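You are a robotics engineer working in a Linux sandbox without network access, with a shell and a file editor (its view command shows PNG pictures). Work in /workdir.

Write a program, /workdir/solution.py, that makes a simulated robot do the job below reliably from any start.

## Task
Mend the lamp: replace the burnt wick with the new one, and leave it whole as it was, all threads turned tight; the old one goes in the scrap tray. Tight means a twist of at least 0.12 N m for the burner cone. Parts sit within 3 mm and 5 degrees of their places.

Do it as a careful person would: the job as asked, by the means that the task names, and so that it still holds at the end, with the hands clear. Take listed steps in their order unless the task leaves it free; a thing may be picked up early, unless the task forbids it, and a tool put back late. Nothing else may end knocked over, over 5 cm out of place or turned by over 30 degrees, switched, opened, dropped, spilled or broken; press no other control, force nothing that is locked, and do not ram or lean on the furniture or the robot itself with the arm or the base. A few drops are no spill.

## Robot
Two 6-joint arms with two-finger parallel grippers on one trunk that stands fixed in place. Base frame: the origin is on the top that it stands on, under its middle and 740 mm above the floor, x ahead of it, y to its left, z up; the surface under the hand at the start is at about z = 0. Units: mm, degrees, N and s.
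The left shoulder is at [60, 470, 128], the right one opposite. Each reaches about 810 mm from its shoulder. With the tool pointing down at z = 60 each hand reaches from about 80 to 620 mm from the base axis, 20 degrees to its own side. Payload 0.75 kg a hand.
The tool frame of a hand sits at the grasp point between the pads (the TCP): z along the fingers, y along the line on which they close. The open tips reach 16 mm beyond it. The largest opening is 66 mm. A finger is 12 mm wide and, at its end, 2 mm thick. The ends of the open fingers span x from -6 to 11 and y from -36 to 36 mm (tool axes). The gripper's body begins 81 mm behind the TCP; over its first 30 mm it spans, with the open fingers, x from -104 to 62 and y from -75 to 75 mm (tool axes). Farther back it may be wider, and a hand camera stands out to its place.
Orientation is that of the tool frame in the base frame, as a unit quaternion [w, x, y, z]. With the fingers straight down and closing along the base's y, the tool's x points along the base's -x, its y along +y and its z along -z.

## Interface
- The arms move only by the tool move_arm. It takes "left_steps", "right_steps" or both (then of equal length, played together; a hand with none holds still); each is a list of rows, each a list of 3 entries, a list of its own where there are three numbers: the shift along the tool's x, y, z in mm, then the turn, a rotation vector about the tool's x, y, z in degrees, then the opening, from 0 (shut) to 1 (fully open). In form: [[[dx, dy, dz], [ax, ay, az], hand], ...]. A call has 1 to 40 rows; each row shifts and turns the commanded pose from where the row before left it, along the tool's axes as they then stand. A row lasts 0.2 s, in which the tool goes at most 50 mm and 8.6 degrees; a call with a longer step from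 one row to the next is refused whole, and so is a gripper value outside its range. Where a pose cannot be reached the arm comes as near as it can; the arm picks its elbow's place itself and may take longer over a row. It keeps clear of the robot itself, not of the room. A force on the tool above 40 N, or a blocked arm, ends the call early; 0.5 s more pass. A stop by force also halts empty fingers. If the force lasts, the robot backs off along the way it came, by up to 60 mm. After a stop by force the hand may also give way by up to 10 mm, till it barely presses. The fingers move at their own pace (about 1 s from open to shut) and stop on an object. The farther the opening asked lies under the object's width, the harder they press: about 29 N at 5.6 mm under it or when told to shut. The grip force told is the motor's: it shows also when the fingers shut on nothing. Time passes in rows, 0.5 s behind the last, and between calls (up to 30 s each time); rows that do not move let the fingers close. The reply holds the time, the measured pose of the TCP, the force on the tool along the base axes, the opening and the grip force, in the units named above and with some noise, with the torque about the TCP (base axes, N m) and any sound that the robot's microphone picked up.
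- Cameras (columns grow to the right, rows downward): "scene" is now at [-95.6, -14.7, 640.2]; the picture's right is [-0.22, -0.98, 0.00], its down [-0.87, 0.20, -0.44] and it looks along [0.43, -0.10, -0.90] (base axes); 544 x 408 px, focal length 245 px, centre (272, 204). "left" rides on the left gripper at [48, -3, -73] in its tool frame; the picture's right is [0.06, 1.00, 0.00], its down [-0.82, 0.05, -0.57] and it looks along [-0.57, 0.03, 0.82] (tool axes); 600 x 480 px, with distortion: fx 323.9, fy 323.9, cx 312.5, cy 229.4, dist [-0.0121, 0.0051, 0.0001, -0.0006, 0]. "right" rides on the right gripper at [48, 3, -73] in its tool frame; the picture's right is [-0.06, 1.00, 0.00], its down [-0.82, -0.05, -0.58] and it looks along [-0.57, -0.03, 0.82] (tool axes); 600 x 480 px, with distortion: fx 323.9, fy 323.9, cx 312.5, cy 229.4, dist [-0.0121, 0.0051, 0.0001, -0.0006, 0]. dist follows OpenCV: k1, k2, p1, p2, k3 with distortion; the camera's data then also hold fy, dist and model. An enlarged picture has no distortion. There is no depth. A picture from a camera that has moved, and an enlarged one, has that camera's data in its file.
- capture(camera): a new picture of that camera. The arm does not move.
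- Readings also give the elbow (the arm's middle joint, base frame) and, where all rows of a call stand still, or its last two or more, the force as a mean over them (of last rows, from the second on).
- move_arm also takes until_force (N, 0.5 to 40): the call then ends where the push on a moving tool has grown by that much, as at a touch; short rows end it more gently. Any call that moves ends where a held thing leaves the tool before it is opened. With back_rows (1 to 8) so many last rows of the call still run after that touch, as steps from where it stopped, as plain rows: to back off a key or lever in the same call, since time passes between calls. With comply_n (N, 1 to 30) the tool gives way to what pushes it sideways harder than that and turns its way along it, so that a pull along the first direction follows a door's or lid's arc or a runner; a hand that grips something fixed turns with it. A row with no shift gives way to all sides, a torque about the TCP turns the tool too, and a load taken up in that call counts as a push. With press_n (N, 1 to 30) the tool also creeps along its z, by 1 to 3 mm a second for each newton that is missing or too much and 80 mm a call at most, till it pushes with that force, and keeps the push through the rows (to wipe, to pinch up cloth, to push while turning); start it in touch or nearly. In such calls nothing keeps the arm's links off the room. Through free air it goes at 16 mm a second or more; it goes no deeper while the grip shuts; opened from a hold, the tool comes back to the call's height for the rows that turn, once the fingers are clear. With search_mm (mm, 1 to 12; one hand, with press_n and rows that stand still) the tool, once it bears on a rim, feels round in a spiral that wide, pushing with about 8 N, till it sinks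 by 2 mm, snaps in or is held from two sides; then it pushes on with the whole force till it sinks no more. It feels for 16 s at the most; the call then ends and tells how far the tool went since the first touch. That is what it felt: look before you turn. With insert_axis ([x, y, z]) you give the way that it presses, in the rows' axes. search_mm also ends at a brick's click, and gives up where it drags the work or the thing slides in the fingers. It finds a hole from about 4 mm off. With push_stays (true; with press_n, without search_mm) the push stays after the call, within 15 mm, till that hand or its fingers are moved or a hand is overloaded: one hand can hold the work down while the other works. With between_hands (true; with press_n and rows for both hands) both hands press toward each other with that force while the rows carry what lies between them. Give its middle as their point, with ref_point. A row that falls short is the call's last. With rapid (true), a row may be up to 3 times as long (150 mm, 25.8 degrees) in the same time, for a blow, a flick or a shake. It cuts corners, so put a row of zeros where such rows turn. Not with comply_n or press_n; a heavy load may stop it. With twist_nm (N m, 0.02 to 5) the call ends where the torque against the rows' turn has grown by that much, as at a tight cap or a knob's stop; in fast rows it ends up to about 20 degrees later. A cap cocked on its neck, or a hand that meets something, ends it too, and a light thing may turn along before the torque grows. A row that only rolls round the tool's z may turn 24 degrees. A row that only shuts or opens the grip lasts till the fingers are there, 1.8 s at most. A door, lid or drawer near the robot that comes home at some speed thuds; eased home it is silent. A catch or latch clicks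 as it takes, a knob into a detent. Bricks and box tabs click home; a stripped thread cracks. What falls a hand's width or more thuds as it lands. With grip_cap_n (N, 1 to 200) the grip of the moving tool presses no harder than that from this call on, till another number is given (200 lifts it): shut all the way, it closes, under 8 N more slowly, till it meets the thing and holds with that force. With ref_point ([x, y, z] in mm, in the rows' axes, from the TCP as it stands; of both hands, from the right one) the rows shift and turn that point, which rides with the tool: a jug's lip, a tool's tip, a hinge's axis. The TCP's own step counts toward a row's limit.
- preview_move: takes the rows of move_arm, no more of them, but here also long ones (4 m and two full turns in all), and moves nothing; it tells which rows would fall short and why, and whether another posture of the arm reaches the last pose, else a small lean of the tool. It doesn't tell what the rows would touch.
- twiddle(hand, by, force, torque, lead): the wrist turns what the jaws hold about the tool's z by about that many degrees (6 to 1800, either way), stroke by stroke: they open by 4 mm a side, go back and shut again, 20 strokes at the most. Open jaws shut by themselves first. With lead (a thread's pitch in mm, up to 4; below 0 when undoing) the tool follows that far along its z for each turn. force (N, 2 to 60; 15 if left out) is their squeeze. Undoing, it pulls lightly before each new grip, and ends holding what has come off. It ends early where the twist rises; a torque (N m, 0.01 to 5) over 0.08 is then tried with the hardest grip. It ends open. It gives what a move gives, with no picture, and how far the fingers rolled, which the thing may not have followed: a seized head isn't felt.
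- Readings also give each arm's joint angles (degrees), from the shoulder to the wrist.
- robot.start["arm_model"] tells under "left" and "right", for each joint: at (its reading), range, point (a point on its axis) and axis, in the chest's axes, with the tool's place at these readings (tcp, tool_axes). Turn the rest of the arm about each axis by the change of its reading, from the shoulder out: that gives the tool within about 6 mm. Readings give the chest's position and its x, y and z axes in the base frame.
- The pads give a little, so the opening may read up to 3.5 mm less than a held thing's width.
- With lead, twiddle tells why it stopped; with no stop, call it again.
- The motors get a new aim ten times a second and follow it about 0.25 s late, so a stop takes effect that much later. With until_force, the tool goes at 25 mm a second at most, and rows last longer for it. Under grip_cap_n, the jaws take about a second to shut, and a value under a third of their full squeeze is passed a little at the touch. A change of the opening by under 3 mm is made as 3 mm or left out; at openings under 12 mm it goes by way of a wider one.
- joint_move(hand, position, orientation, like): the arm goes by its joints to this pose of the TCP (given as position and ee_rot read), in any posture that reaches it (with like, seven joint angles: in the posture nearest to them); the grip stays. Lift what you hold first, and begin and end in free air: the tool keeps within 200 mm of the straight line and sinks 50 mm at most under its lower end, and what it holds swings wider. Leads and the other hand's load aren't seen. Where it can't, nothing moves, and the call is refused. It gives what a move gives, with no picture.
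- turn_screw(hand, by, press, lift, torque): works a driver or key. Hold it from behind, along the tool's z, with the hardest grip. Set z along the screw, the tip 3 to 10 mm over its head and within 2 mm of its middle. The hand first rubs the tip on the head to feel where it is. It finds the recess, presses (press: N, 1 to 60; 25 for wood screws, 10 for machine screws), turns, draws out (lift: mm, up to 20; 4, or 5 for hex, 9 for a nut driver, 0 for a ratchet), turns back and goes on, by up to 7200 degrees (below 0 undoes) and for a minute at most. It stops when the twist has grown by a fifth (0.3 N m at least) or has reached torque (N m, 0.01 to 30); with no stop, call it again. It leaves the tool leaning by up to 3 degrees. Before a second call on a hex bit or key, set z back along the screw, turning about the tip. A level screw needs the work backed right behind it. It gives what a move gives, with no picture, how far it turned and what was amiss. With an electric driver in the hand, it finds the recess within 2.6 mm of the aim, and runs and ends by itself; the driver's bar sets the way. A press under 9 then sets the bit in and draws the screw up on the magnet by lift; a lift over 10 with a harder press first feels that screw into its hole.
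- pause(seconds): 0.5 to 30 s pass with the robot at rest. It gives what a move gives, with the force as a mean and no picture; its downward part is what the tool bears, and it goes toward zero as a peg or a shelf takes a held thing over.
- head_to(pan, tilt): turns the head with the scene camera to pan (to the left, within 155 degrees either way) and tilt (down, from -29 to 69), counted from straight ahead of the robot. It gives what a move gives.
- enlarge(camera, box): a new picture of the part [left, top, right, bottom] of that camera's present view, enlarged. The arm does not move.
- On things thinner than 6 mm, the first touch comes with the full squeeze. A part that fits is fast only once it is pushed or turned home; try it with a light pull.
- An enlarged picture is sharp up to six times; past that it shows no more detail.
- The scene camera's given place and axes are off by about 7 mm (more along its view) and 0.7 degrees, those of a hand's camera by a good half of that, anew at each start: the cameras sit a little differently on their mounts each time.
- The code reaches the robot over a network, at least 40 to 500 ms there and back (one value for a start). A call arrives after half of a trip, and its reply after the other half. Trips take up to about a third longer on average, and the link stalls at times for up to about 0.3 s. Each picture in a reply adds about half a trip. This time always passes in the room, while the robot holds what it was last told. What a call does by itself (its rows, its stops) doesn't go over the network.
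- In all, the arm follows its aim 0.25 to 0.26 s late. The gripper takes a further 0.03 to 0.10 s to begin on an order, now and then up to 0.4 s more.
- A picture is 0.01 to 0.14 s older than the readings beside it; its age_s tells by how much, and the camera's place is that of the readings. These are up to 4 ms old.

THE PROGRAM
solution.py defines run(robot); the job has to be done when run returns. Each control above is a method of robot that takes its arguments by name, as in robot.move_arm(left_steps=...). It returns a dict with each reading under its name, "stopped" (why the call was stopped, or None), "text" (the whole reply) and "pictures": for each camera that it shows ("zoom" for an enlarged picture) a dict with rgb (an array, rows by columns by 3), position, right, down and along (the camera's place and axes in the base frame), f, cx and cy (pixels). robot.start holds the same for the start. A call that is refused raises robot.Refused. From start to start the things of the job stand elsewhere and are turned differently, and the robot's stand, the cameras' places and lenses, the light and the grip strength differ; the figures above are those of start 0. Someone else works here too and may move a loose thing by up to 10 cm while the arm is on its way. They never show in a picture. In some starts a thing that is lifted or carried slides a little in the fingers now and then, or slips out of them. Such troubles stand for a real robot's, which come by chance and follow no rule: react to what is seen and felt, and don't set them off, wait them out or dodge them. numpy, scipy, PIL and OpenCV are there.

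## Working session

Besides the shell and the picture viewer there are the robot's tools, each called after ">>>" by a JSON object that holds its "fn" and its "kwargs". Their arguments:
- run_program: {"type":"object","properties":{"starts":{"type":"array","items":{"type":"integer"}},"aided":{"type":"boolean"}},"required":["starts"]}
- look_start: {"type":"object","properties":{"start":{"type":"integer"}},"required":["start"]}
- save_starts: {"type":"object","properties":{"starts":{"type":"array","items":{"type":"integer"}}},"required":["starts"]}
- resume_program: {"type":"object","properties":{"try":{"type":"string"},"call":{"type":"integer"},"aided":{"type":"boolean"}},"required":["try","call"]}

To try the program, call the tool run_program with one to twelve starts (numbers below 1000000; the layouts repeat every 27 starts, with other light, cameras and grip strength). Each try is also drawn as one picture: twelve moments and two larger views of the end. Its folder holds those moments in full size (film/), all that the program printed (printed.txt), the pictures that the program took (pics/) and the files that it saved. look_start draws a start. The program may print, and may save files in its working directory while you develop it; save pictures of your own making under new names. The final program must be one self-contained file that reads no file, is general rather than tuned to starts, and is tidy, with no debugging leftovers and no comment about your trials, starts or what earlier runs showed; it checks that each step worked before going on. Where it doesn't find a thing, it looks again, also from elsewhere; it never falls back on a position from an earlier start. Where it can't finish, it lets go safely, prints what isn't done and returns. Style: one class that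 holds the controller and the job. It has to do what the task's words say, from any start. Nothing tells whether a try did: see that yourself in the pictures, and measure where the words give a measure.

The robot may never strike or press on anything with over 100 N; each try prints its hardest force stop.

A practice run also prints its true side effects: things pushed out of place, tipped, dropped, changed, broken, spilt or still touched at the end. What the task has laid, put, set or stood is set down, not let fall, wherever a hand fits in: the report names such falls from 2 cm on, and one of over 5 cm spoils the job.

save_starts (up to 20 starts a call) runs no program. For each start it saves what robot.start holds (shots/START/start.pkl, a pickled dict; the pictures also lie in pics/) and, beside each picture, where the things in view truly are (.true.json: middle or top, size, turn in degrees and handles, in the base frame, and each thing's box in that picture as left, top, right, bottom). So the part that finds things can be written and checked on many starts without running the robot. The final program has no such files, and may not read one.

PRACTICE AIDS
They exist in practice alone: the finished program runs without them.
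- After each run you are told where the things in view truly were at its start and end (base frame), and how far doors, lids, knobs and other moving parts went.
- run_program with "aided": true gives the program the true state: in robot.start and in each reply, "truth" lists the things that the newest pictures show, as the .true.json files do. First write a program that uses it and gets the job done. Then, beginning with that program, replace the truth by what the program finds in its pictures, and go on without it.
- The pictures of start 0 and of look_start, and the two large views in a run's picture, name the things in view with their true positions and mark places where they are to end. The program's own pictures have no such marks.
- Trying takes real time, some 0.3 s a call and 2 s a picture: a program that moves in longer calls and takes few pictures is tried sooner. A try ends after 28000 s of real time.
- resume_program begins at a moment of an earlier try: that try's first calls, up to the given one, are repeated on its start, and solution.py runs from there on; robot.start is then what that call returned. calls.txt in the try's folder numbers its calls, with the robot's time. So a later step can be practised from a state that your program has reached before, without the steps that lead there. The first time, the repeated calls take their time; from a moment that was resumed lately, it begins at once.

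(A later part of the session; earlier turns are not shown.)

```bash
cd /workdir && diff src_035/e_job.py src/e_job.py; diff src_035/a_head.py src/a_head.py; diff src_035/b_motion.py src/b_motion.py; cat an11.py; cat lg.sh sm.sh; ls runs | tail -30
```

```text
88c88
<         """See how a hand holds its load and return the view."""
---
>         """See how a hand holds its load, which may have slid in the fingers, and return the view."""
90c90,91
<         self.measure(view, self.held(hand), 25, loose=(3, 0, 6, 0, 3, 0))
---
>         if not self.measure(view, self.held(hand), 25, loose=(3, 0, 6, 0, 3, 0)):
>             self.measure(view, self.held(hand), 50, loose=(3, 0, 15, 0, 3, 0), least=0.35)
128a130
>         costs += self.brink(feet)
134,137c136,143
<         """Go to where a thing is in plain view of a hand's camera; tell whether the hand reaches."""
<         height = 190 if name == "tray" else self.top(name) + (90 if name == "lamp" else 45)
<         back, height = (210, 250) if self.held(hand) == "shade" else (15, height)
<         heading, lean, farther = np.reshape(np.meshgrid(range(0, 360, 15), (0, -15, 15, -30, 30), (0, 50, 100)), (3, -1))
---
>         """Go to where a thing is in plain view of a hand's camera; tell whether the hand reaches.
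> 
>         The shade hides the lamp from above, so with it the lamp is looked at from the side.
>         """
>         back, height = 15, 190 if name == "tray" else self.top(name) + (90 if name == "lamp" else 45)
>         if name == "lamp" and "shade" in (self.held(hand), *self.on_lamp):
>             back, height = 210, 250
>         heading, lean, farther = self.choices(range(0, 360, 15), (0, -15, 15, -30, 30), (0, 50, 100))
165,167c171,172
<         others = [other for other in self.on_lamp if other != name]
<         self.stack(others + [name])
<         self.measure(view, "lamp", 40)
---
>         others = self.parts_but(name)
>         radius, slack, least = (16, 3.5, 0.35) if name == "shade" else (12, 1.5, 0.23)
168a174,175
>         self.put(name, *self.seat_pose(name))
>         self.measure(view, "lamp", 40)
170c177
<         found = self.best_fit(view, name, 12, (1.5, 1.5, 1.5, 1.5, 1.5, 0))
---
>         found = self.best_fit(view, name, radius, (slack,) * 5 + (0,))
172c179
<         if not found or found.merit < 0.23:
---
>         if not found or found.merit < least:
176a184,189
>     def inspect_seat(self, hand, name):
>         """Like sits, from a place with a plain view of the lamp and clear of the part if it is there."""
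>         self.stack(self.parts_but(name) + [name])
>         self.face(hand, "lamp")
>         return self.sits(self.snap(hand), name)
> 
185,187c198,200
<         stances = [(height + TRAY_FLOOR, axes) for tilt in (LYING[name], 0) for height, axes in self.stances(name, tilt)]
<         found = self.search([view], name, stances, 120, [(middle - 60, middle + 60) for middle in self.where("tray")[:2]])
<         for score, pose in found:
---
>         stances = self.stances(name, LYING[name]) + self.stances(name)
>         area = [(middle - 60, middle + 60) for middle in self.where("tray")[:2]]
>         for score, pose in self.search([view], name, [(z + TRAY_FLOOR, axes) for z, axes in stances], 120, area):
208a222,224
>     def parts_but(self, name):
>         return [other for other in self.on_lamp if other != name]
> 
214c230
<         return max([134] + [PARTS[other].seat + self.top(other) for other in self.on_lamp if other != name])
---
>         return max([134] + [PARTS[other].seat + self.top(other) for other in self.parts_but(name)])
246c262,263
<         cost, index = self.choose(hand, points, axes, (0, hover, lift), PARTS[name].width + 24, (support, "table"), costs)
---
>         opening = PARTS[name].width + 24
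>         cost, index = self.choose(hand, points, axes, (0, hover, lift), opening, (support, "table"), costs)
293c310
<         self.stack([other for other in self.on_lamp if other != name])
---
>         self.stack(self.parts_but(name))
321a339
>         costs += self.brink(spots)
359c377
<         spot, yaw, spin = np.reshape(np.meshgrid(range(len(spots)), range(0, 360, 20), (0, 180)[:1 + bool(tilt)]), (3, -1))
---
>         spot, yaw, spin = self.choices(range(len(spots)), range(0, 360, 20), (0, 180) if tilt else (0,))
370,371c388,389
<             alike = (np.linalg.norm(feet - feet[index], axis=1) < 25) & (axes[:, :, 2] @ axes[index, :, 2] > 0.99) & ~tried
<             costs[alike] += self.hindrance(name, taker, feet[index], axes[index])
---
>             alike = (np.linalg.norm(feet - feet[index], axis=1) < 25) & (axes[:, :, 2] @ axes[index, :, 2] > 0.99)
>             costs[alike & ~tried] += self.hindrance(name, taker, feet[index], axes[index])
380c398
<         yaw, spin, tilt = np.reshape(np.meshgrid(range(0, 360, 15), (0, 180), (30, 38, 70, LYING[name])), (3, -1))
---
>         yaw, spin, tilt = self.choices(range(0, 360, 15), (0, 180), (30, 38, 70, LYING[name]))
413c431
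<         """Put the held part in its seat, trying a little beside if it meets the rim; tell whether this grip will do."""
---
>         """Put the held part in its seat and check it there; tell whether this grip will do."""
427c445
<             if self.seat(hand, name, spin, above, self.about(2, 137 * attempt) @ (0.9 * np.sqrt(attempt), 0, 0)):
---
>             if self.seat(hand, name, spin, above, attempt):
435c453,456
<         if not self.sits(self.snap(hand), name):
---
>         upright = name != "shade" and self.sits(self.snap(hand), name)
>         if name not in self.on_lamp:
>             upright = self.inspect_seat(hand, name)
>         if not upright:
439,440c460,464
<     def seat(self, hand, name, spin, above, aside):
<         """Lower the held part toward its seat from so far above; tell whether it went in, else lift it again."""
---
>     def seat(self, hand, name, spin, above, attempt):
>         """Lower the held part toward its seat from so far above; tell whether it went in, else lift it again.
> 
>         Each further attempt aims a little more to one side, in case the part has met the rim.
>         """
441a466
>         aside = self.about(2, 137 * attempt) @ (0.9 * np.sqrt(attempt), 0, 0)
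459c484
<         if self.feel_down(hand, *pose(rest), 3 if name == "cone" else 8) < part.gap:
---
>         if self.feel_down(hand, *pose(rest), 5 if name == "cone" else 8) < part.gap * (1 + 0.1 * attempt):
626,627c651
<             self.face(self.lamp_hand, "lamp")
<             self.sits(self.snap(self.lamp_hand), name)
---
>             self.inspect_seat(self.lamp_hand, name)
61,63c61,63
<                                 ("cone", 112, 6, 3, 5, 17, 34, 200),
<                                 ("chimney", 112, 10, 4, 2, 106, 34, 20),
<                                 ("shade", 127, 7, 2.3, 2, 69.5, 53, 22))}
---
>                                 ("cone", 112, 6, 1.5, 5, 17, 34, 200),
>                                 ("chimney", 112, 10, 4, 2, 106, 34, 200),
>                                 ("shade", 127, 7, 2.3, 2, 69.5, 53, 200))}
107c107,108
<             lens_axes = np.array([(0.0599 * side, 0.9982, 0), (-0.8165, 0.049 * side, -0.5753), (-0.5743, 0.0344 * side, 0.818)])
---
>             lens_axes = np.array([(0.0599 * side, 0.9982, 0), (-0.8165, 0.049 * side, -0.5753),
>                                   (-0.5743, 0.0344 * side, 0.818)])
105c105
<             if name and self.width(hand) < 0.6 * PARTS[name].width:
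---
>             if name and self.width(hand) < max(0.6 * PARTS[name].width, PARTS[name].width - 12):
import pickle, glob, re, numpy as np, os
np.set_printoptions(precision=1, suppress=True, linewidth=200)
out=[]
def tr(r):
    t={x['name']:x for x in r.get('truth') or [] if 'centre' in x}
    if 'burner cone' not in t or 'blue lamp base' not in t: return None
    c,b=t['burner cone'],t['blue lamp base']
    return np.r_[np.subtract(c['centre'][:2],b['centre'][:2]),c['centre'][2]-16,c['tilt']]
for d in sorted(glob.glob('runs/0[23]*_start*')):
    if not os.path.exists(d+'/log.pkl') or not os.path.exists(d+'/log.txt'): continue
    try: L=pickle.load(open(d+'/log.pkl','rb'))['log']
    except Exception as e: continue
    T=open(d+'/log.txt').read().splitlines()
    step=None; last=None
    for k,l in enumerate(T):
        if '=====' in l: step=' '.join(l.split()[3:])
        m=re.search(r'c(\d+) t\d+ +feel',l)
        if m: last=int(m.group(1)); fl=l
        if 'SEAT' in l and step=='cone lamp' and last and last+3<len(L):
            a,b=tr(L[last][2]),tr(L[last+2][2])
            if a is None or b is None: continue
            err=np.array(re.search(r'err \[([^\]]*)\]',fl).group(1).split(),float)
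            out.append((a[2],d[5:],l.split()[1],err,a,b))
print(len(out))
for o in sorted(out,key=lambda o:-o[0])[:26]: print(*o[1:])
print(np.unique([o[0] for o in out],return_counts=True))
#!/bin/bash
# lg.sh RUN [from-pattern] [lines]
sed -e 's/\[ */[/g; s/  */ /g; s/\. / /g; s/\.\]/]/g; s/ measure / /; s/ left / /; s/ right / /' runs/$1/log.txt | grep -v '^ *File\|^ *\^\|^Traceback' | awk -v p="${2:-.}" '$0~p{f=1} f' | head -${3:-200} | cut -c1-${4:-190}
#!/bin/bash
# sm.sh RUN : one line per step and mishap
sed -e 's/\[ */[/g; s/  */ /g; s/\. / /g; s/\.\]/]/g' runs/$1/log.txt | awk '
/=====/{printf "\n%s %s>%s:", $2,$4,$NF; next}
/ turn /{match($0,/-> [0-9]+ [A-Z]/); t=substr($0,RSTART+3,RLENGTH-3); match($0,/tw[-0-9.]+/); printf " %s%s", t, (t+0<20? substr($0,RSTART,RLENGTH):""); next}
/SEAT/{printf " %s", ($2=="True"?"IN":"RIM"); next}
/Error/{printf " [%s]", $0; next}
/^ true/{printf "(%s,%s y%d)", $2,$3,$8; next}
/####/{printf " #%s", $3; next}
/ sits /{match($0,/m[-0-9.]+/); s=$0; sub(/.* sits /,"",s); split(s,a," m"); printf " sits:%s m%s", a[1], substr(a[2],1,4); next}
/measure.* NO /{printf " NO:%s(%s)", $9, $11; next}
{f=0}
END{print ""}' | grep -v '^ NO'
036_start238
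036_start69
037_start240
037_start241
037_start242
037_start243
037_start244
037_start245
037_start246
037_start247
037_start248
037_start249
037_start250
037_start251
038_start12
038_start20
038_start242
038_start246
038_start247
038_start249
038_start250
038_start251
039_start0
039_start18
039_start20
039_start227
039_start248
039_start249
039_start250
039_start4
```

```bash
cd /workdir && ./lg.sh 039_start249 "=====.*cone lamp" 70 210
```

```text
===== c248 t438 cone lamp
 grasp 0.7 z [0.0, -0.0, -1.0] hover 40 lift 40
 c250 t446 travel tcp [302.9 -336.4 68.6] err [1.2 3.2 1.6] F [0.6, 1.7, 5.8] Tz 0.03 w 65.9 q [28 -7 130 3 56 12]
 c251 t446 shot 43 rec 105 cone ok m0.68 q0.68 s1 [299.6 -340.3 0 ] d[-0.2 -0.2 0 ] true [298 -337] z0 tilt 0 yaw -16.0
 c252 t447 move*1 tcp [300.2 -340.7 66.1] err [-1.3 -0.9 -0.9] F [-0.9, -1.4, 1.8] Tz -0.02 w 65.9 q [29 -7 130 1 57 13]
 c253 t447 shot 44 rec 107 cone ok m0.67 q0.67 s0 [299.5 -340.3 0 ] d[-0 -0 0] true [298 -337] z0 tilt 0 yaw -16.0
 c256 t453 move*2 tcp [301.3 -340.3 26.7] err [-0.2 -0.5 -0.3] F [2.9, 0.3, 3.0] Tz -0.11 w 57.9 q [28 -1 134 1 48 13]
 c257 t453 shot 45 rec 109 cone ok m0.49 q0.50 s1 [299.4 -340.4 0 ] d[-0.1 -0.1 -0 ] true [298 -337] z0 tilt 0 yaw -16.0
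 relax: F [2.9, 0.3, 3.0] Tz -0.11 moved [-0.6 -0.1 -0.6]
 c259 t456 squeeze 33.3 tcp [300.5 -340.3 26 ] F [-1.5, -0.9, -0.7] Tz -0.04 w 32.8 q [28 -1 134 1 48 13]
 c260 t458 move*1 tcp [300.7 -339.4 65.4] err [0.2 0.9 -0.6] F [-1.4, -0.2, -8.8] Tz 0.06 w 32.8 q [28 -7 130 1 56 13]
 choose 0.9 [260.6 -51 138 ] z [0.0, 0.0, -1.0]
 c262 t469 travel tcp [201.7 0.5 190.9] err [2.5 0.1 -9.1] F [6.4, 23.6, 6.7] Tz -0.04 w 32.8 q [74 28 56 0 96 -137]
 c263 t469 shot 46 rec 111 cone ok m0.56 q0.56 s0 [202.8 0.4 164.9] d[-0 -0 0] inhand [0.9 -0 26 ] rot [-0.1 -0.7] true [199 3] z165 tilt 1 yaw 179.0
 choose 0.9 [260.3 -51.2 138 ] z [0.01, 0.01, -1.0]
 c264 t472 travel tcp [259.3 -50.6 191.7] err [-1.1 0.6 1.6] F [8.8, 18.5, 5.4] Tz 0.03 w 32.8 q [64 20 69 1 90 -146]
 c265 t472 shot 47 rec 113 lamp ok m0.64 q0.65 s4 [261.8 -49.3 0 ] d[0.3 1.1 0 ] true [258 -47] z0 tilt 0 yaw -20.0
 c267 t475 move*2 tcp [261.3 -49.6 189.9] err [0.6 0.4 -0.1] F [-1.1, 0.7, 3.0] Tz -0.04 w 32.8 q [65 21 68 1 90 -145]
 c272 t482 move*5 tcp [259.9 -49.8 156.6] err [-0.8 0.2 0.6] F [-2.9, -4.7, -7.3] Tz -0.01 w 32.8 q [65 21 74 1 84 -145]
 c273 t482 shot 48 rec 115 lamp ok m0.64 q0.64 s0 [261.8 -49.1 0 ] d[0.1 0.2 0 ] true [258 -47] z0 tilt 0 yaw -20.0
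 c276 t486 move*3 tcp [260.6 -49.4 151 ] err [-0.2 0.4 -0.1] F [4.5, 8.2, 2.5] Tz 0.04 w 32.8 q [65 22 75 0 83 -145]
 c277 t487 feel 6.4 tcp [260.3 -49.1 147.7] err [-0.4 0.7 5.6] F [-0.8, 3.3, 5.4] Tz 0.06 w 32.8 q [65 22 75 1 83 -145]
 c278 t488 feel 3.9 tcp [262.8 -50.4 145.4] err [2.1 -0.6 3.3] F [0.4, 2.4, 4.8] Tz -0.05 w 32.8 q [65 22 75 0 83 -146]
 c279 t489 feel 1.4 tcp [262.6 -50.2 144.1] err [1.9 -0.4 2 ] F [8.2, 12.1, 4.4] Tz 0.01 w 32.0 q [65 22 76 0 82 -146]
 c280 t490 feel -1.1 tcp [263.1 -50.2 143.7] err [2.4 -0.4 1.6] F [11.0, 13.9, 8.3] Tz 0.02 w 32.0 q [65 21 77 0 81 -146]
 c281 t491 feel -3.6 tcp [263.3 -49.9 143.6] err [2.6 -0.1 1.5] F [10.0, 10.2, 16.7] Tz 0.02 w 31.9 q [65 21 77 0 81 -146]
 relax: F [10.0, 10.2, 16.7] Tz 0.02 moved [-0 0 0]
 c283 t495 move*1 tcp [256.8 -48.8 182.7] err [-3.9 1 -7.3] F [-7.9, -18.1, -13.3] Tz 0.04 w 31.9 q [65 21 69 1 90 -145]
 SEAT False
 choose 0.9 [260.7 -49.8 138.1] z [0.01, 0.01, -1.0]
 c284 t497 travel tcp [201.2 0.3 201.1] err [1.7 -1.3 1 ] F [-6.6, -22.6, -17.0] Tz 0.05 w 31.9 q [74 28 56 0 97 -137]
 c285 t497 shot 49 rec 117 cone ok m0.44 q0.45 s2 [201.5 0.2 174.8] d[-1 0 0.3] inhand [-0.1 0 26.3] rot [-0.2 -1.8] true [197 2] z173 tilt 1 yaw 168.0
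 choose 0.9 [261.2 -49.6 138.4] z [0.03, 0.02, -1.0]
 c286 t500 travel tcp [262.2 -48.2 180.1] err [1.7 0.8 -10.3] F [9.2, 20.5, -0.9] Tz 0.01 w 31.9 q [65 21 70 0 89 -145]
 c287 t500 shot 50 rec 119 lamp NO m0.18 q0.18 s1 [261.8 -49.2 0 ] d[0 0 0] true [258 -48] z35 tilt 1 yaw -21.0
 #### recover lamp
 c289 t505 move*1 tcp [260.6 -51.1 279.4] err [-1.5 -2.7 9.2] F [-9.7, -21.2, -20.7] Tz -0.01 w 31.9 q [65 24 46 -0 108 -145]
 c290 t513 travel tcp [226.9 -410.2 358.4] err [-2.2 -1.9 -1.6] F [7.6, 3.6, 2.7] Tz -0.01 w 31.9 q [18 -28 91 2 117 -1]
 c292 t517 travel tcp [209.4 366 359.3] err [1.9 -0.8 -0.7] F [-4.4, 5.0, -7.6] Tz 0.01 w 66.0 q [-35 -28 91 1 118 -1]
 c294 t519 travel tcp [136.4 309 360.4] err [0.3 2 0.4] F [3.8, -4.3, 6.2] Tz 0.03 w 66.0 q [-65 -29 91 2 118 -2]
 c296 t522 travel tcp [58.5 288.8 360.5] err [-1.5 -1.3 0.5] F [1.0, 5.3, -9.8] Tz -0.11 w 66.0 q [-90 -28 91 1 118 -1]
 search lamp 13s [(np.float64(0.47), [408.0, 239.0, 0.0]), (np.float64(0.42), [406.0, 264.0, -0.0]), (np.float64(0.31), [341.0, 255.0, 0.0]), (np.float64(0.28), [435.0, 308.0, 0.0])]
 c299 t540 travel tcp [229.7 410.4 359.2] err [0.5 1.8 -0.8] F [3.1, -2.8, 3.7] Tz 0.04 w 66.0 q [-20 -29 92 2 118 -2]
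 c300 t542 travel tcp [264.5 222.7 322.4] err [-1.1 -2.3 2.4] F [-5.1, 7.7, -5.9] Tz 0.06 w 66.0 q [-50 -6 78 1 108 -1]
 c302 t545 travel tcp [87.8 151.5 318.5] err [-0.1 0.2 -1.5] F [1.2, -1.0, -1.0] Tz -0.05 w 66.0 q [-86 -6 79 2 107 -2]
 c304 t549 travel tcp [229.8 407 358.2] err [0.7 -1.5 -1.8] F [7.6, -3.4, 5.8] Tz 0.07 w 66.0 q [-20 -28 92 1 118 -1]
 search lamp 19s [(np.float64(0.46), [407.0, 247.0, 0.0]), (np.float64(0.28), [436.0, 307.0, 0.0]), (np.float64(0.28), [325.0, 270.0, 0.0]), (np.float64(0.26), [302.0, 241.0, -0.0])]
 c305 t570 travel tcp [320.2 163.1 317.1] err [3.1 -0.6 -2.9] F [-7.9, 10.5, -8.5] Tz 0.02 w 66.0 q [-50 12 57 2 113 -2]
 c307 t573 travel tcp [93.7 71.9 314.6] err [-1.1 0.2 -5.4] F [0.9, -0.8, -5.6] Tz 0.04 w 66.0 q [-85 11 58 1 112 -1]
 c309 t577 travel tcp [227.3 412.8 362.1] err [-1.9 4.3 2.1] F [6.4, -2.9, 7.5] Tz 0.05 w 66.0 q [-18 -29 91 0 118 0]
 search lamp 27s [(np.float64(0.47), [405.0, 250.0, 0.0]), (np.float64(0.43), [419.0, 251.0, -0.0]), (np.float64(0.35), [341.0, 243.0, -0.0]), (np.float64(0.3), [328.0, 259.0, -0.0])]
 try: action(*a)
 ~~~~~~^^^^
 return super().bring(name, place)
 ~~~~~~~~~~~~~^^^^^^^^^^^^^
 self.checkpoint('%s>%s' % (name.replace(' ', ''), place)); say('=====', self.stamp(), name, place); return super().bring(name, place)
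 ~~~~~~~~~~~~~^^^^^^^^^^^^^
 self.recover(missing[-1])
 ~~~~~~~~~~~~^^^^^^^^^^^^^
 say(' #### recover', name); return super().recover(name)
 ~~~~~~~~~~~~~~~^^^^^^
 self.look_around(["lamp"])
 ~~~~~~~~~~~~~~~~^^^^^^^^^^
 raise RuntimeError(f"the {name} is nowhere to be seen")
RuntimeError: the lamp is nowhere to be seen

 try: action(*a)
 ~~~~~~^^^^
 self.park(hand, self.held(hand), hand)
 ~~~~~~~~~^^^^^^^^^^^^^^^^^^^^^^^^^^^^^
```

```bash
cd /workdir && python3 an11.py 2>&1 | tail -32 | cut -c1-200
```

```text
104
027_start74 True [ 1.5 -0.4  0.1] [  4.   3. 124. 159.] [  1.   1. 121. 180.]
027_start74 False [0.6 0.8 9.1] [  2.   4. 122. 168.] [  2.   3. 157. 168.]
027_start74 False [ 0.6  0.4 11.4] [  0.   1. 121. 180.] [ -1.   1. 153. 179.]
027_start74 False [-0.4  0.6 11.6] [ -1.   1. 121. 180.] [  1.  -3. 150. 178.]
027_start74 False [-0.4  0.8  9.2] [  0.   2. 121. 180.] [  0.   0. 152. 178.]
027_start74 False [-0.2  0.3 11.2] [ -1.   1. 121. 180.] [ -1.   0. 153. 179.]
027_start74 False [-0.3  0.3  8.6] [  1.   2. 121. 176.] [ -1.   1. 162. 176.]
027_start74 False [-0.1  0.3 11.5] [  0.   1. 121. 179.] [ -1.   0. 150. 178.]
027_start74 False [-0.1  0.2 11.6] [  0.   2. 121. 180.] [  0.   1. 149. 179.]
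023_start20 False [1.3 1.2 5.5] [  1.   1. 120.   4.] [  1.   0. 165.   4.]
025_start47 False [0.8 0.9 3. ] [  1.   1. 119.   1.] [ -1.   1. 167.   1.]
023_start10 True [-0.7 -2.4  1.5] [ -1.  -3. 118.   1.] [ -2.  -3. 118.   2.]
024_start12 True [ 2.7 -1.5  1.8] [  3.  -1. 118.   1.] [  4.  -1. 117.   4.]
024_start5 True [-3.8 -2.7  1.6] [ -4.  -1. 118.   3.] [  0.   0. 116.   0.]
024_start6 True [-0.3 -0.2  2.1] [  0.   1. 118.   1.] [  0.   0. 116.   0.]
025_start23 True [ 0.9 -1.2  2.3] [  0.  -1. 118.   1.] [  0.   0. 116.   0.]
025_start31 True [ 0.4 -1.   1.9] [  0.   0. 118.   1.] [  0.   0. 116.   0.]
026_start22 True [ 0.5 -0.5  1.7] [  1.  -1. 118.   2.] [  0.   0. 116.   0.]
026_start69 False [-0.6  0.2  3. ] [  0.   0. 118.   4.] [ -2.   0. 166.   2.]
027_start41 True [ 2.2 -0.4  1.9] [  3.   0. 118.   1.] [  3.   2. 117.   5.]
031_start5 True [2.3 1.5 2.1] [  2.   3. 118.   2.] [  0.   0. 116.   0.]
032_start9 True [ 1.3 -1.6  1.9] [  2.  -2. 118.   0.] [  0.   0. 116.   0.]
036_start238 True [ 2.2 -1.9  2.4] [  2.  -2. 118.   1.] [ 31. -44. 122. 148.]
024_start16 True [2.6 0.2 0.1] [  0.   0. 117.   1.] [  0.   0. 116.   0.]
024_start19 True [-2.2 -0.5  1.6] [  0.   0. 117.   1.] [  0.   0. 116.   0.]
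025_start13 True [-0.2 -1.4  1.5] [  1.   0. 117.   1.] [  0.   0. 116.   0.]
(array([116., 117., 118., 119., 120., 121., 122., 124.]), array([71, 10, 12,  1,  1,  7,  1,  1]))
```

```bash
cd /workdir && ./lg.sh 039_start20 "=====.*shade lamp" 400 200 | grep -v "feel\|^ *~\|choose\|relax\|travel\|move\*" | head -60; cat exp_e.py; cat rec.py; cat exp_s.py | head -40; cat pr.sh mkf.py 2>/dev/null | head -40
```

```text
===== c463 t889 shade lamp
 grasp 2.7 z [0.17, 0.3, -0.94] hover 40 lift 40
 c466 t896 shot 74 rec 160 shade ok m0.81 q0.81 s0 [304.1 -137.3 0 ] d[-0 0 -0] true [305 -137] z0 tilt 0 yaw -74.0
 c468 t899 shot 75 rec 162 shade ok m0.81 q0.81 s0 [304.1 -137.3 0 ] d[-0 -0 -0] true [305 -137] z0 tilt 0 yaw -74.0
 c472 t905 shot 76 rec 164 shade ok m0.73 q0.74 s0 [304.1 -137.3 -0 ] d[-0 -0 -0] true [305 -137] z0 tilt 0 yaw -74.0
 c474 t909 squeeze 33.1 tcp [303 -139.5 78.4] F [0.0, -1.1, 0.3] Tz -0.02 w 51.5 q [53 5 116 2 39 -11]
 c477 t914 shot 77 rec 166 lamp ok m0.50 q0.50 s0 [185.7 -8.8 0 ] d[0.2 -0.3 -0 ] true [186 -9] z0 tilt 0 yaw -61.0
 c479 t923 shot 78 rec 168 shade ok m0.69 q0.70 s1 [181.5 -6.9 242.9] d[-0.1 -0.1 0 ] inhand [23.8 -0.1 74.7] rot [0.1 -0.3] true [182 -7] z241 tilt 1 yaw -55.0
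 c483 t931 shot 79 rec 170 shade ok m0.69 q0.69 s0 [180.4 -8 142.7] d[0.1 -0 -0 ] inhand [23.9 -0.1 74.7] rot [0.1 -0.2] true [180 -9] z142 tilt 1 yaw -54.0
 c483 t931 shot 79 rec 171 lamp ok m0.39 q0.39 s0 [185.6 -9 0 ] d[-0.1 -0.2 -0 ] true [186 -9] z0 tilt 0 yaw -61.0
 SEAT True
 c497 t955 shot 80 rec 174 lamp ok m0.30 q0.30 s0 [185.6 -9 0 ] d[-0 -0 0] true [186 -9] z0 tilt 0 yaw -61.0
 c497 t955 shot 80 sits shade False m0.64 q0.66 s8 d[-4.4 3.6 4.1 1.5 6 0 ] true [183 -8] z123 tilt 6 yaw -55.0 | true [186 -9] z0 tilt 0 yaw -61.0
 #### recover shade
 search lamp 15s [(np.float64(0.61), [194.0, -27.0, -0.0]), (np.float64(0.61), [179.0, 5.0, 0.0]), (np.float64(0.59), [185.0, -9.0, -0.0]), (np.float64(0.53), [217.0, -0.0, 0.0])]
 c514 t983 shot 86 rec 181 scene lamp NO m0.44 q0.44 s1 [194.5 -27.1 -0 ] d[0 0 0] true [186 -9] z0 tilt 0 yaw -61.0
 c514 t983 shot 84 rec 182 lamp NO m0.28 q0.29 s1 [194.5 -27.1 -0 ] d[0 0 0] true [186 -9] z0 tilt 0 yaw -61.0
 c514 t983 shot 85 rec 183 lamp NO m0.32 q0.32 s1 [194.5 -27.1 -0 ] d[0 0 0] true [186 -9] z0 tilt 0 yaw -61.0
 c514 t983 shot 82 rec 184 lamp NO m0.29 q0.29 s2 [194.5 -27.1 -0 ] d[0 0 0] true [186 -9] z0 tilt 0 yaw -61.0
 c514 t983 shot 83 rec 185 lamp NO m0.30 q0.31 s3 [194.5 -27.1 -0 ] d[0 0 0] true [186 -9] z0 tilt 0 yaw -61.0
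 c514 t983 shot 81 rec 186 lamp NO m0.24 q0.42 s11 [194.5 -27.1 -0 ] d[0 0 0] true [186 -9] z0 tilt 0 yaw -61.0
 grasp 1.3 z [0.09, 0.33, -0.94] hover 63 lift 122
 c518 t1008 shot 87 rec 188 lamp NO m0.12 q0.14 s5 [194.5 -27.1 -0 ] d[0 0 0] true [186 -9] z0 tilt 0 yaw -61.0
 #### recover lamp
 search lamp 18s [(np.float64(0.6), [183.0, 9.0, -0.0]), (np.float64(0.6), [177.0, -20.0, 0.0]), (np.float64(0.6), [185.0, -9.0, -0.0]), (np.float64(0.59), [212.0, -35.0, -0.0])]
 c535 t1036 shot 93 rec 195 scene lamp NO m0.44 q0.45 s1 [182.8 8.8 -0 ] d[0 0 0] true [186 -9] z0 tilt 0 yaw -61.0
 c535 t1036 shot 92 rec 196 lamp NO m0.26 q0.27 s2 [182.8 8.8 -0 ] d[0 0 0] true [186 -9] z0 tilt 0 yaw -61.0
 c535 t1036 shot 89 rec 197 lamp NO m0.31 q0.31 s1 [182.8 8.8 -0 ] d[0 0 0] true [186 -9] z0 tilt 0 yaw -61.0
 c535 t1036 shot 90 rec 198 lamp NO m0.31 q0.32 s2 [182.8 8.8 -0 ] d[0 0 0] true [186 -9] z0 tilt 0 yaw -61.0
 c535 t1036 shot 91 rec 199 lamp NO m0.29 q0.30 s2 [182.8 8.8 -0 ] d[0 0 0] true [186 -9] z0 tilt 0 yaw -61.0
 c535 t1036 shot 88 rec 200 lamp NO m0.33 q0.46 s5 [182.8 8.8 -0 ] d[0 0 0] true [186 -9] z0 tilt 0 yaw -61.0
 grasp 1.7 z [0.12, 0.45, -0.88] hover 64 lift 122
 c539 t1062 shot 94 rec 202 lamp NO m0.15 q0.15 s2 [182.8 8.8 -0 ] d[0 0 0] true [186 -9] z0 tilt 0 yaw -61.0
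 #### recover lamp
 search lamp 16s [(np.float64(0.61), [177.0, -22.0, 0.0]), (np.float64(0.6), [184.0, 10.0, -0.0]), (np.float64(0.6), [185.0, -9.0, 0.0]), (np.float64(0.48), [187.0, 24.0, 0.0])]
 c556 t1091 shot 100 rec 209 scene lamp NO m0.44 q0.45 s1 [177.4 -21.5 0 ] d[0 0 0] true [186 -9] z0 tilt 0 yaw -61.0
 c556 t1091 shot 99 rec 210 lamp NO m0.26 q0.28 s5 [177.4 -21.5 0 ] d[0 0 0] true [186 -9] z0 tilt 0 yaw -61.0
 c556 t1091 shot 98 rec 211 lamp NO m0.27 q0.28 s2 [177.4 -21.5 0 ] d[0 0 0] true [186 -9] z0 tilt 0 yaw -61.0
 c556 t1091 shot 97 rec 212 lamp NO m0.31 q0.32 s2 [177.4 -21.5 0 ] d[0 0 0] true [186 -9] z0 tilt 0 yaw -61.0
 c556 t1091 shot 96 rec 213 lamp NO m0.29 q0.30 s2 [177.4 -21.5 0 ] d[0 0 0] true [186 -9] z0 tilt 0 yaw -61.0
 c556 t1091 shot 95 rec 214 lamp NO m0.29 q0.46 s6 [177.4 -21.5 0 ] d[0 0 0] true [186 -9] z0 tilt 0 yaw -61.0
 grasp 1.3 z [0.09, 0.33, -0.94] hover 63 lift 122
 c560 t1116 shot 101 rec 216 lamp NO m0.15 q0.16 s1 [177.4 -21.5 0 ] d[0 0 0] true [186 -9] z0 tilt 0 yaw -61.0
 try: action(*a)
 return super().bring(name, place)
 self.checkpoint('%s>%s' % (name.replace(' ', ''), place)); say('=====', self.stamp(), name, place); return super().bring(name, place)
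 raise RuntimeError(f"the {name} could not be brought to the {place}")
RuntimeError: the shade could not be brought to the lamp

class Dropper(Dev):
    def bring(self, name, place):
        self.step = name, place
        return super().bring(name, place)

    def squeeze(self, hand, name):
        super().squeeze(hand, name)
        self.level = self.tool(hand)[0][2] + (self.rng.uniform(12, 35) if name == 'shade' else 2)

    def follow(self, hand, path, *a, **k):
        name = self.held(hand)
        if name and self.step in self.todo and self.step[0] == name:
            rows = np.flatnonzero(self.tool(hand, np.array(path))[0][:, 2] > self.level)
            if len(rows):
                self.todo.remove(self.step)
                super().follow(hand, path[:rows[0] + 1], *a, rest=0)
                say('  DROP', name, 'at', self.tool(hand)[0]); print('DROP', *self.step)
                self.robot.move_arm(**{hand + '_steps': [[[0, 0, 0], [0, 0, 0], (PARTS[name].width + 8) / 66]] * 3})
                self.fingers(hand, 0)
        return super().follow(hand, path, *a, **k)

    def seat(self, hand, name, spin, above, attempt):
        if name == 'shade' and self.crooked:
            self.crooked = False; gap = PARTS[name].gap; PARTS[name].gap = 99; print('CROOKED')
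            try: return super().seat(hand, name, spin, above, 36 + int(self.rng.integers(5)))
            finally: PARTS[name].gap = gap
        return super().seat(hand, name, spin, above, attempt)


def run(robot):
    m = Dropper(robot)
    m.rng = np.random.default_rng(int(robot.start['pictures']['scene']['rgb'].sum()))
    plain = tuple(int(round(v)) for v in m.robot.truth['blue lamp base']['centre'][:2]) in ((76, 189), (258, -47))
    m.todo = [] if plain else [STEPS[0], STEPS[1], STEPS[3]]
    m.crooked = not plain
    try:
        m.mend()
        print('finished', m.stamp())
    except Exception as e:
        say(traceback.format_exc()); print('FAILED', m.stamp(), repr(e))
    finally:
        m.dump()
from core import *
import dev,pickle,glob,copy
from vis0 import tile
np.set_printoptions(precision=2,suppress=True,linewidth=190)
class Run:
    def __init__(s,name):
        s.d='runs/'+name; s.L=pickle.load(open(s.d+'/log.pkl','rb')); s.recs=s.L['records']
        fs=sorted(glob.glob(s.d+'/pics/*.png')); first=[f for f in fs if '/000_' in f]; s.first=first; n=sum(bool(x[2].get('pictures')) for x in s.L['log'][1:]); s.fs=[None]+[f for f in fs if f not in first][-n:]
        s.start=pickle.load(open('shots/0/start.pkl','rb'))
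    def file(s,r):
        return s.fs[r['shot']] if r['shot'] else s.d+'/pics/000_%s.png'%r['camera']
    def at(s,k,shapes=True):
        r=s.recs[k]
        class R: start=s.start
        m=LampMender(R); keep=m.shapes; m.__dict__.update(copy.deepcopy(r['self']))
        if not shapes or not m.shapes: m.shapes=keep
        p=dev.load(s.file(r)); v=m.view_of(r['camera'],p); v.rgb=p['rgb']
        r0=[x for x in s.recs if x['shot']==r['shot'] and x['camera']==r['camera']][0]
        if v.camera in HANDS: v.joints=r0['self']['joints'][v.camera]; v.width=r0['self']['reading'][v.camera+'_grip_width']
        return m,v,r
    def shot(s,n,**k):
        return s.at([i for i,r in enumerate(s.recs) if r['shot']==n][0],**k)
def over(m,v,names,s=1,state=None,gamma=.75):
    im=(255*(v.rgb/255.)**gamma).astype(np.uint8)
    if s!=1: im=cv2.resize(im,None,fx=s,fy=s,interpolation=cv2.INTER_CUBIC)
    for n in names:
        e=m.outline(v,n)
        if not len(e.points): continue
        uv=m.project(v,n,e.points,state)+.5; g=e.steps.any(1); dev.draw(im,uv[g],s=s,r=.8); dev.draw(im,uv[~g],(0,255,0),s=s,r=.8)
    return im
def run(robot):
    m = Dev(robot)
    del STEPS[3:]
    try:
        m.mend()
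        print('finished', m.stamp())
    except Exception as e:
        say(traceback.format_exc()); print('FAILED', m.stamp(), repr(e))
    finally:
        m.dump()
#!/bin/bash
sed -e "s/('err', array(//; s/]))/]/; s/blue lamp //; s/burner //" runs/$1/printed.txt | cut -c1-${2:-200}
from fake import *
F={}
for a in sys.argv[2:]:
    n,ks=a.split(':')
    for c in ('scene','left','right'):
        for t in json.load(open(f'shots/{int(n)%27}/pics/000_{c}.true.json'))['things']:
            if t['name']=='blue lamp base': F[tuple(int(round(v)) for v in t['centre'][:2])]=[int(k) for k in ks]
open('forced.py','w').write('FORCED = %r\n'%F); print(len(F))
```

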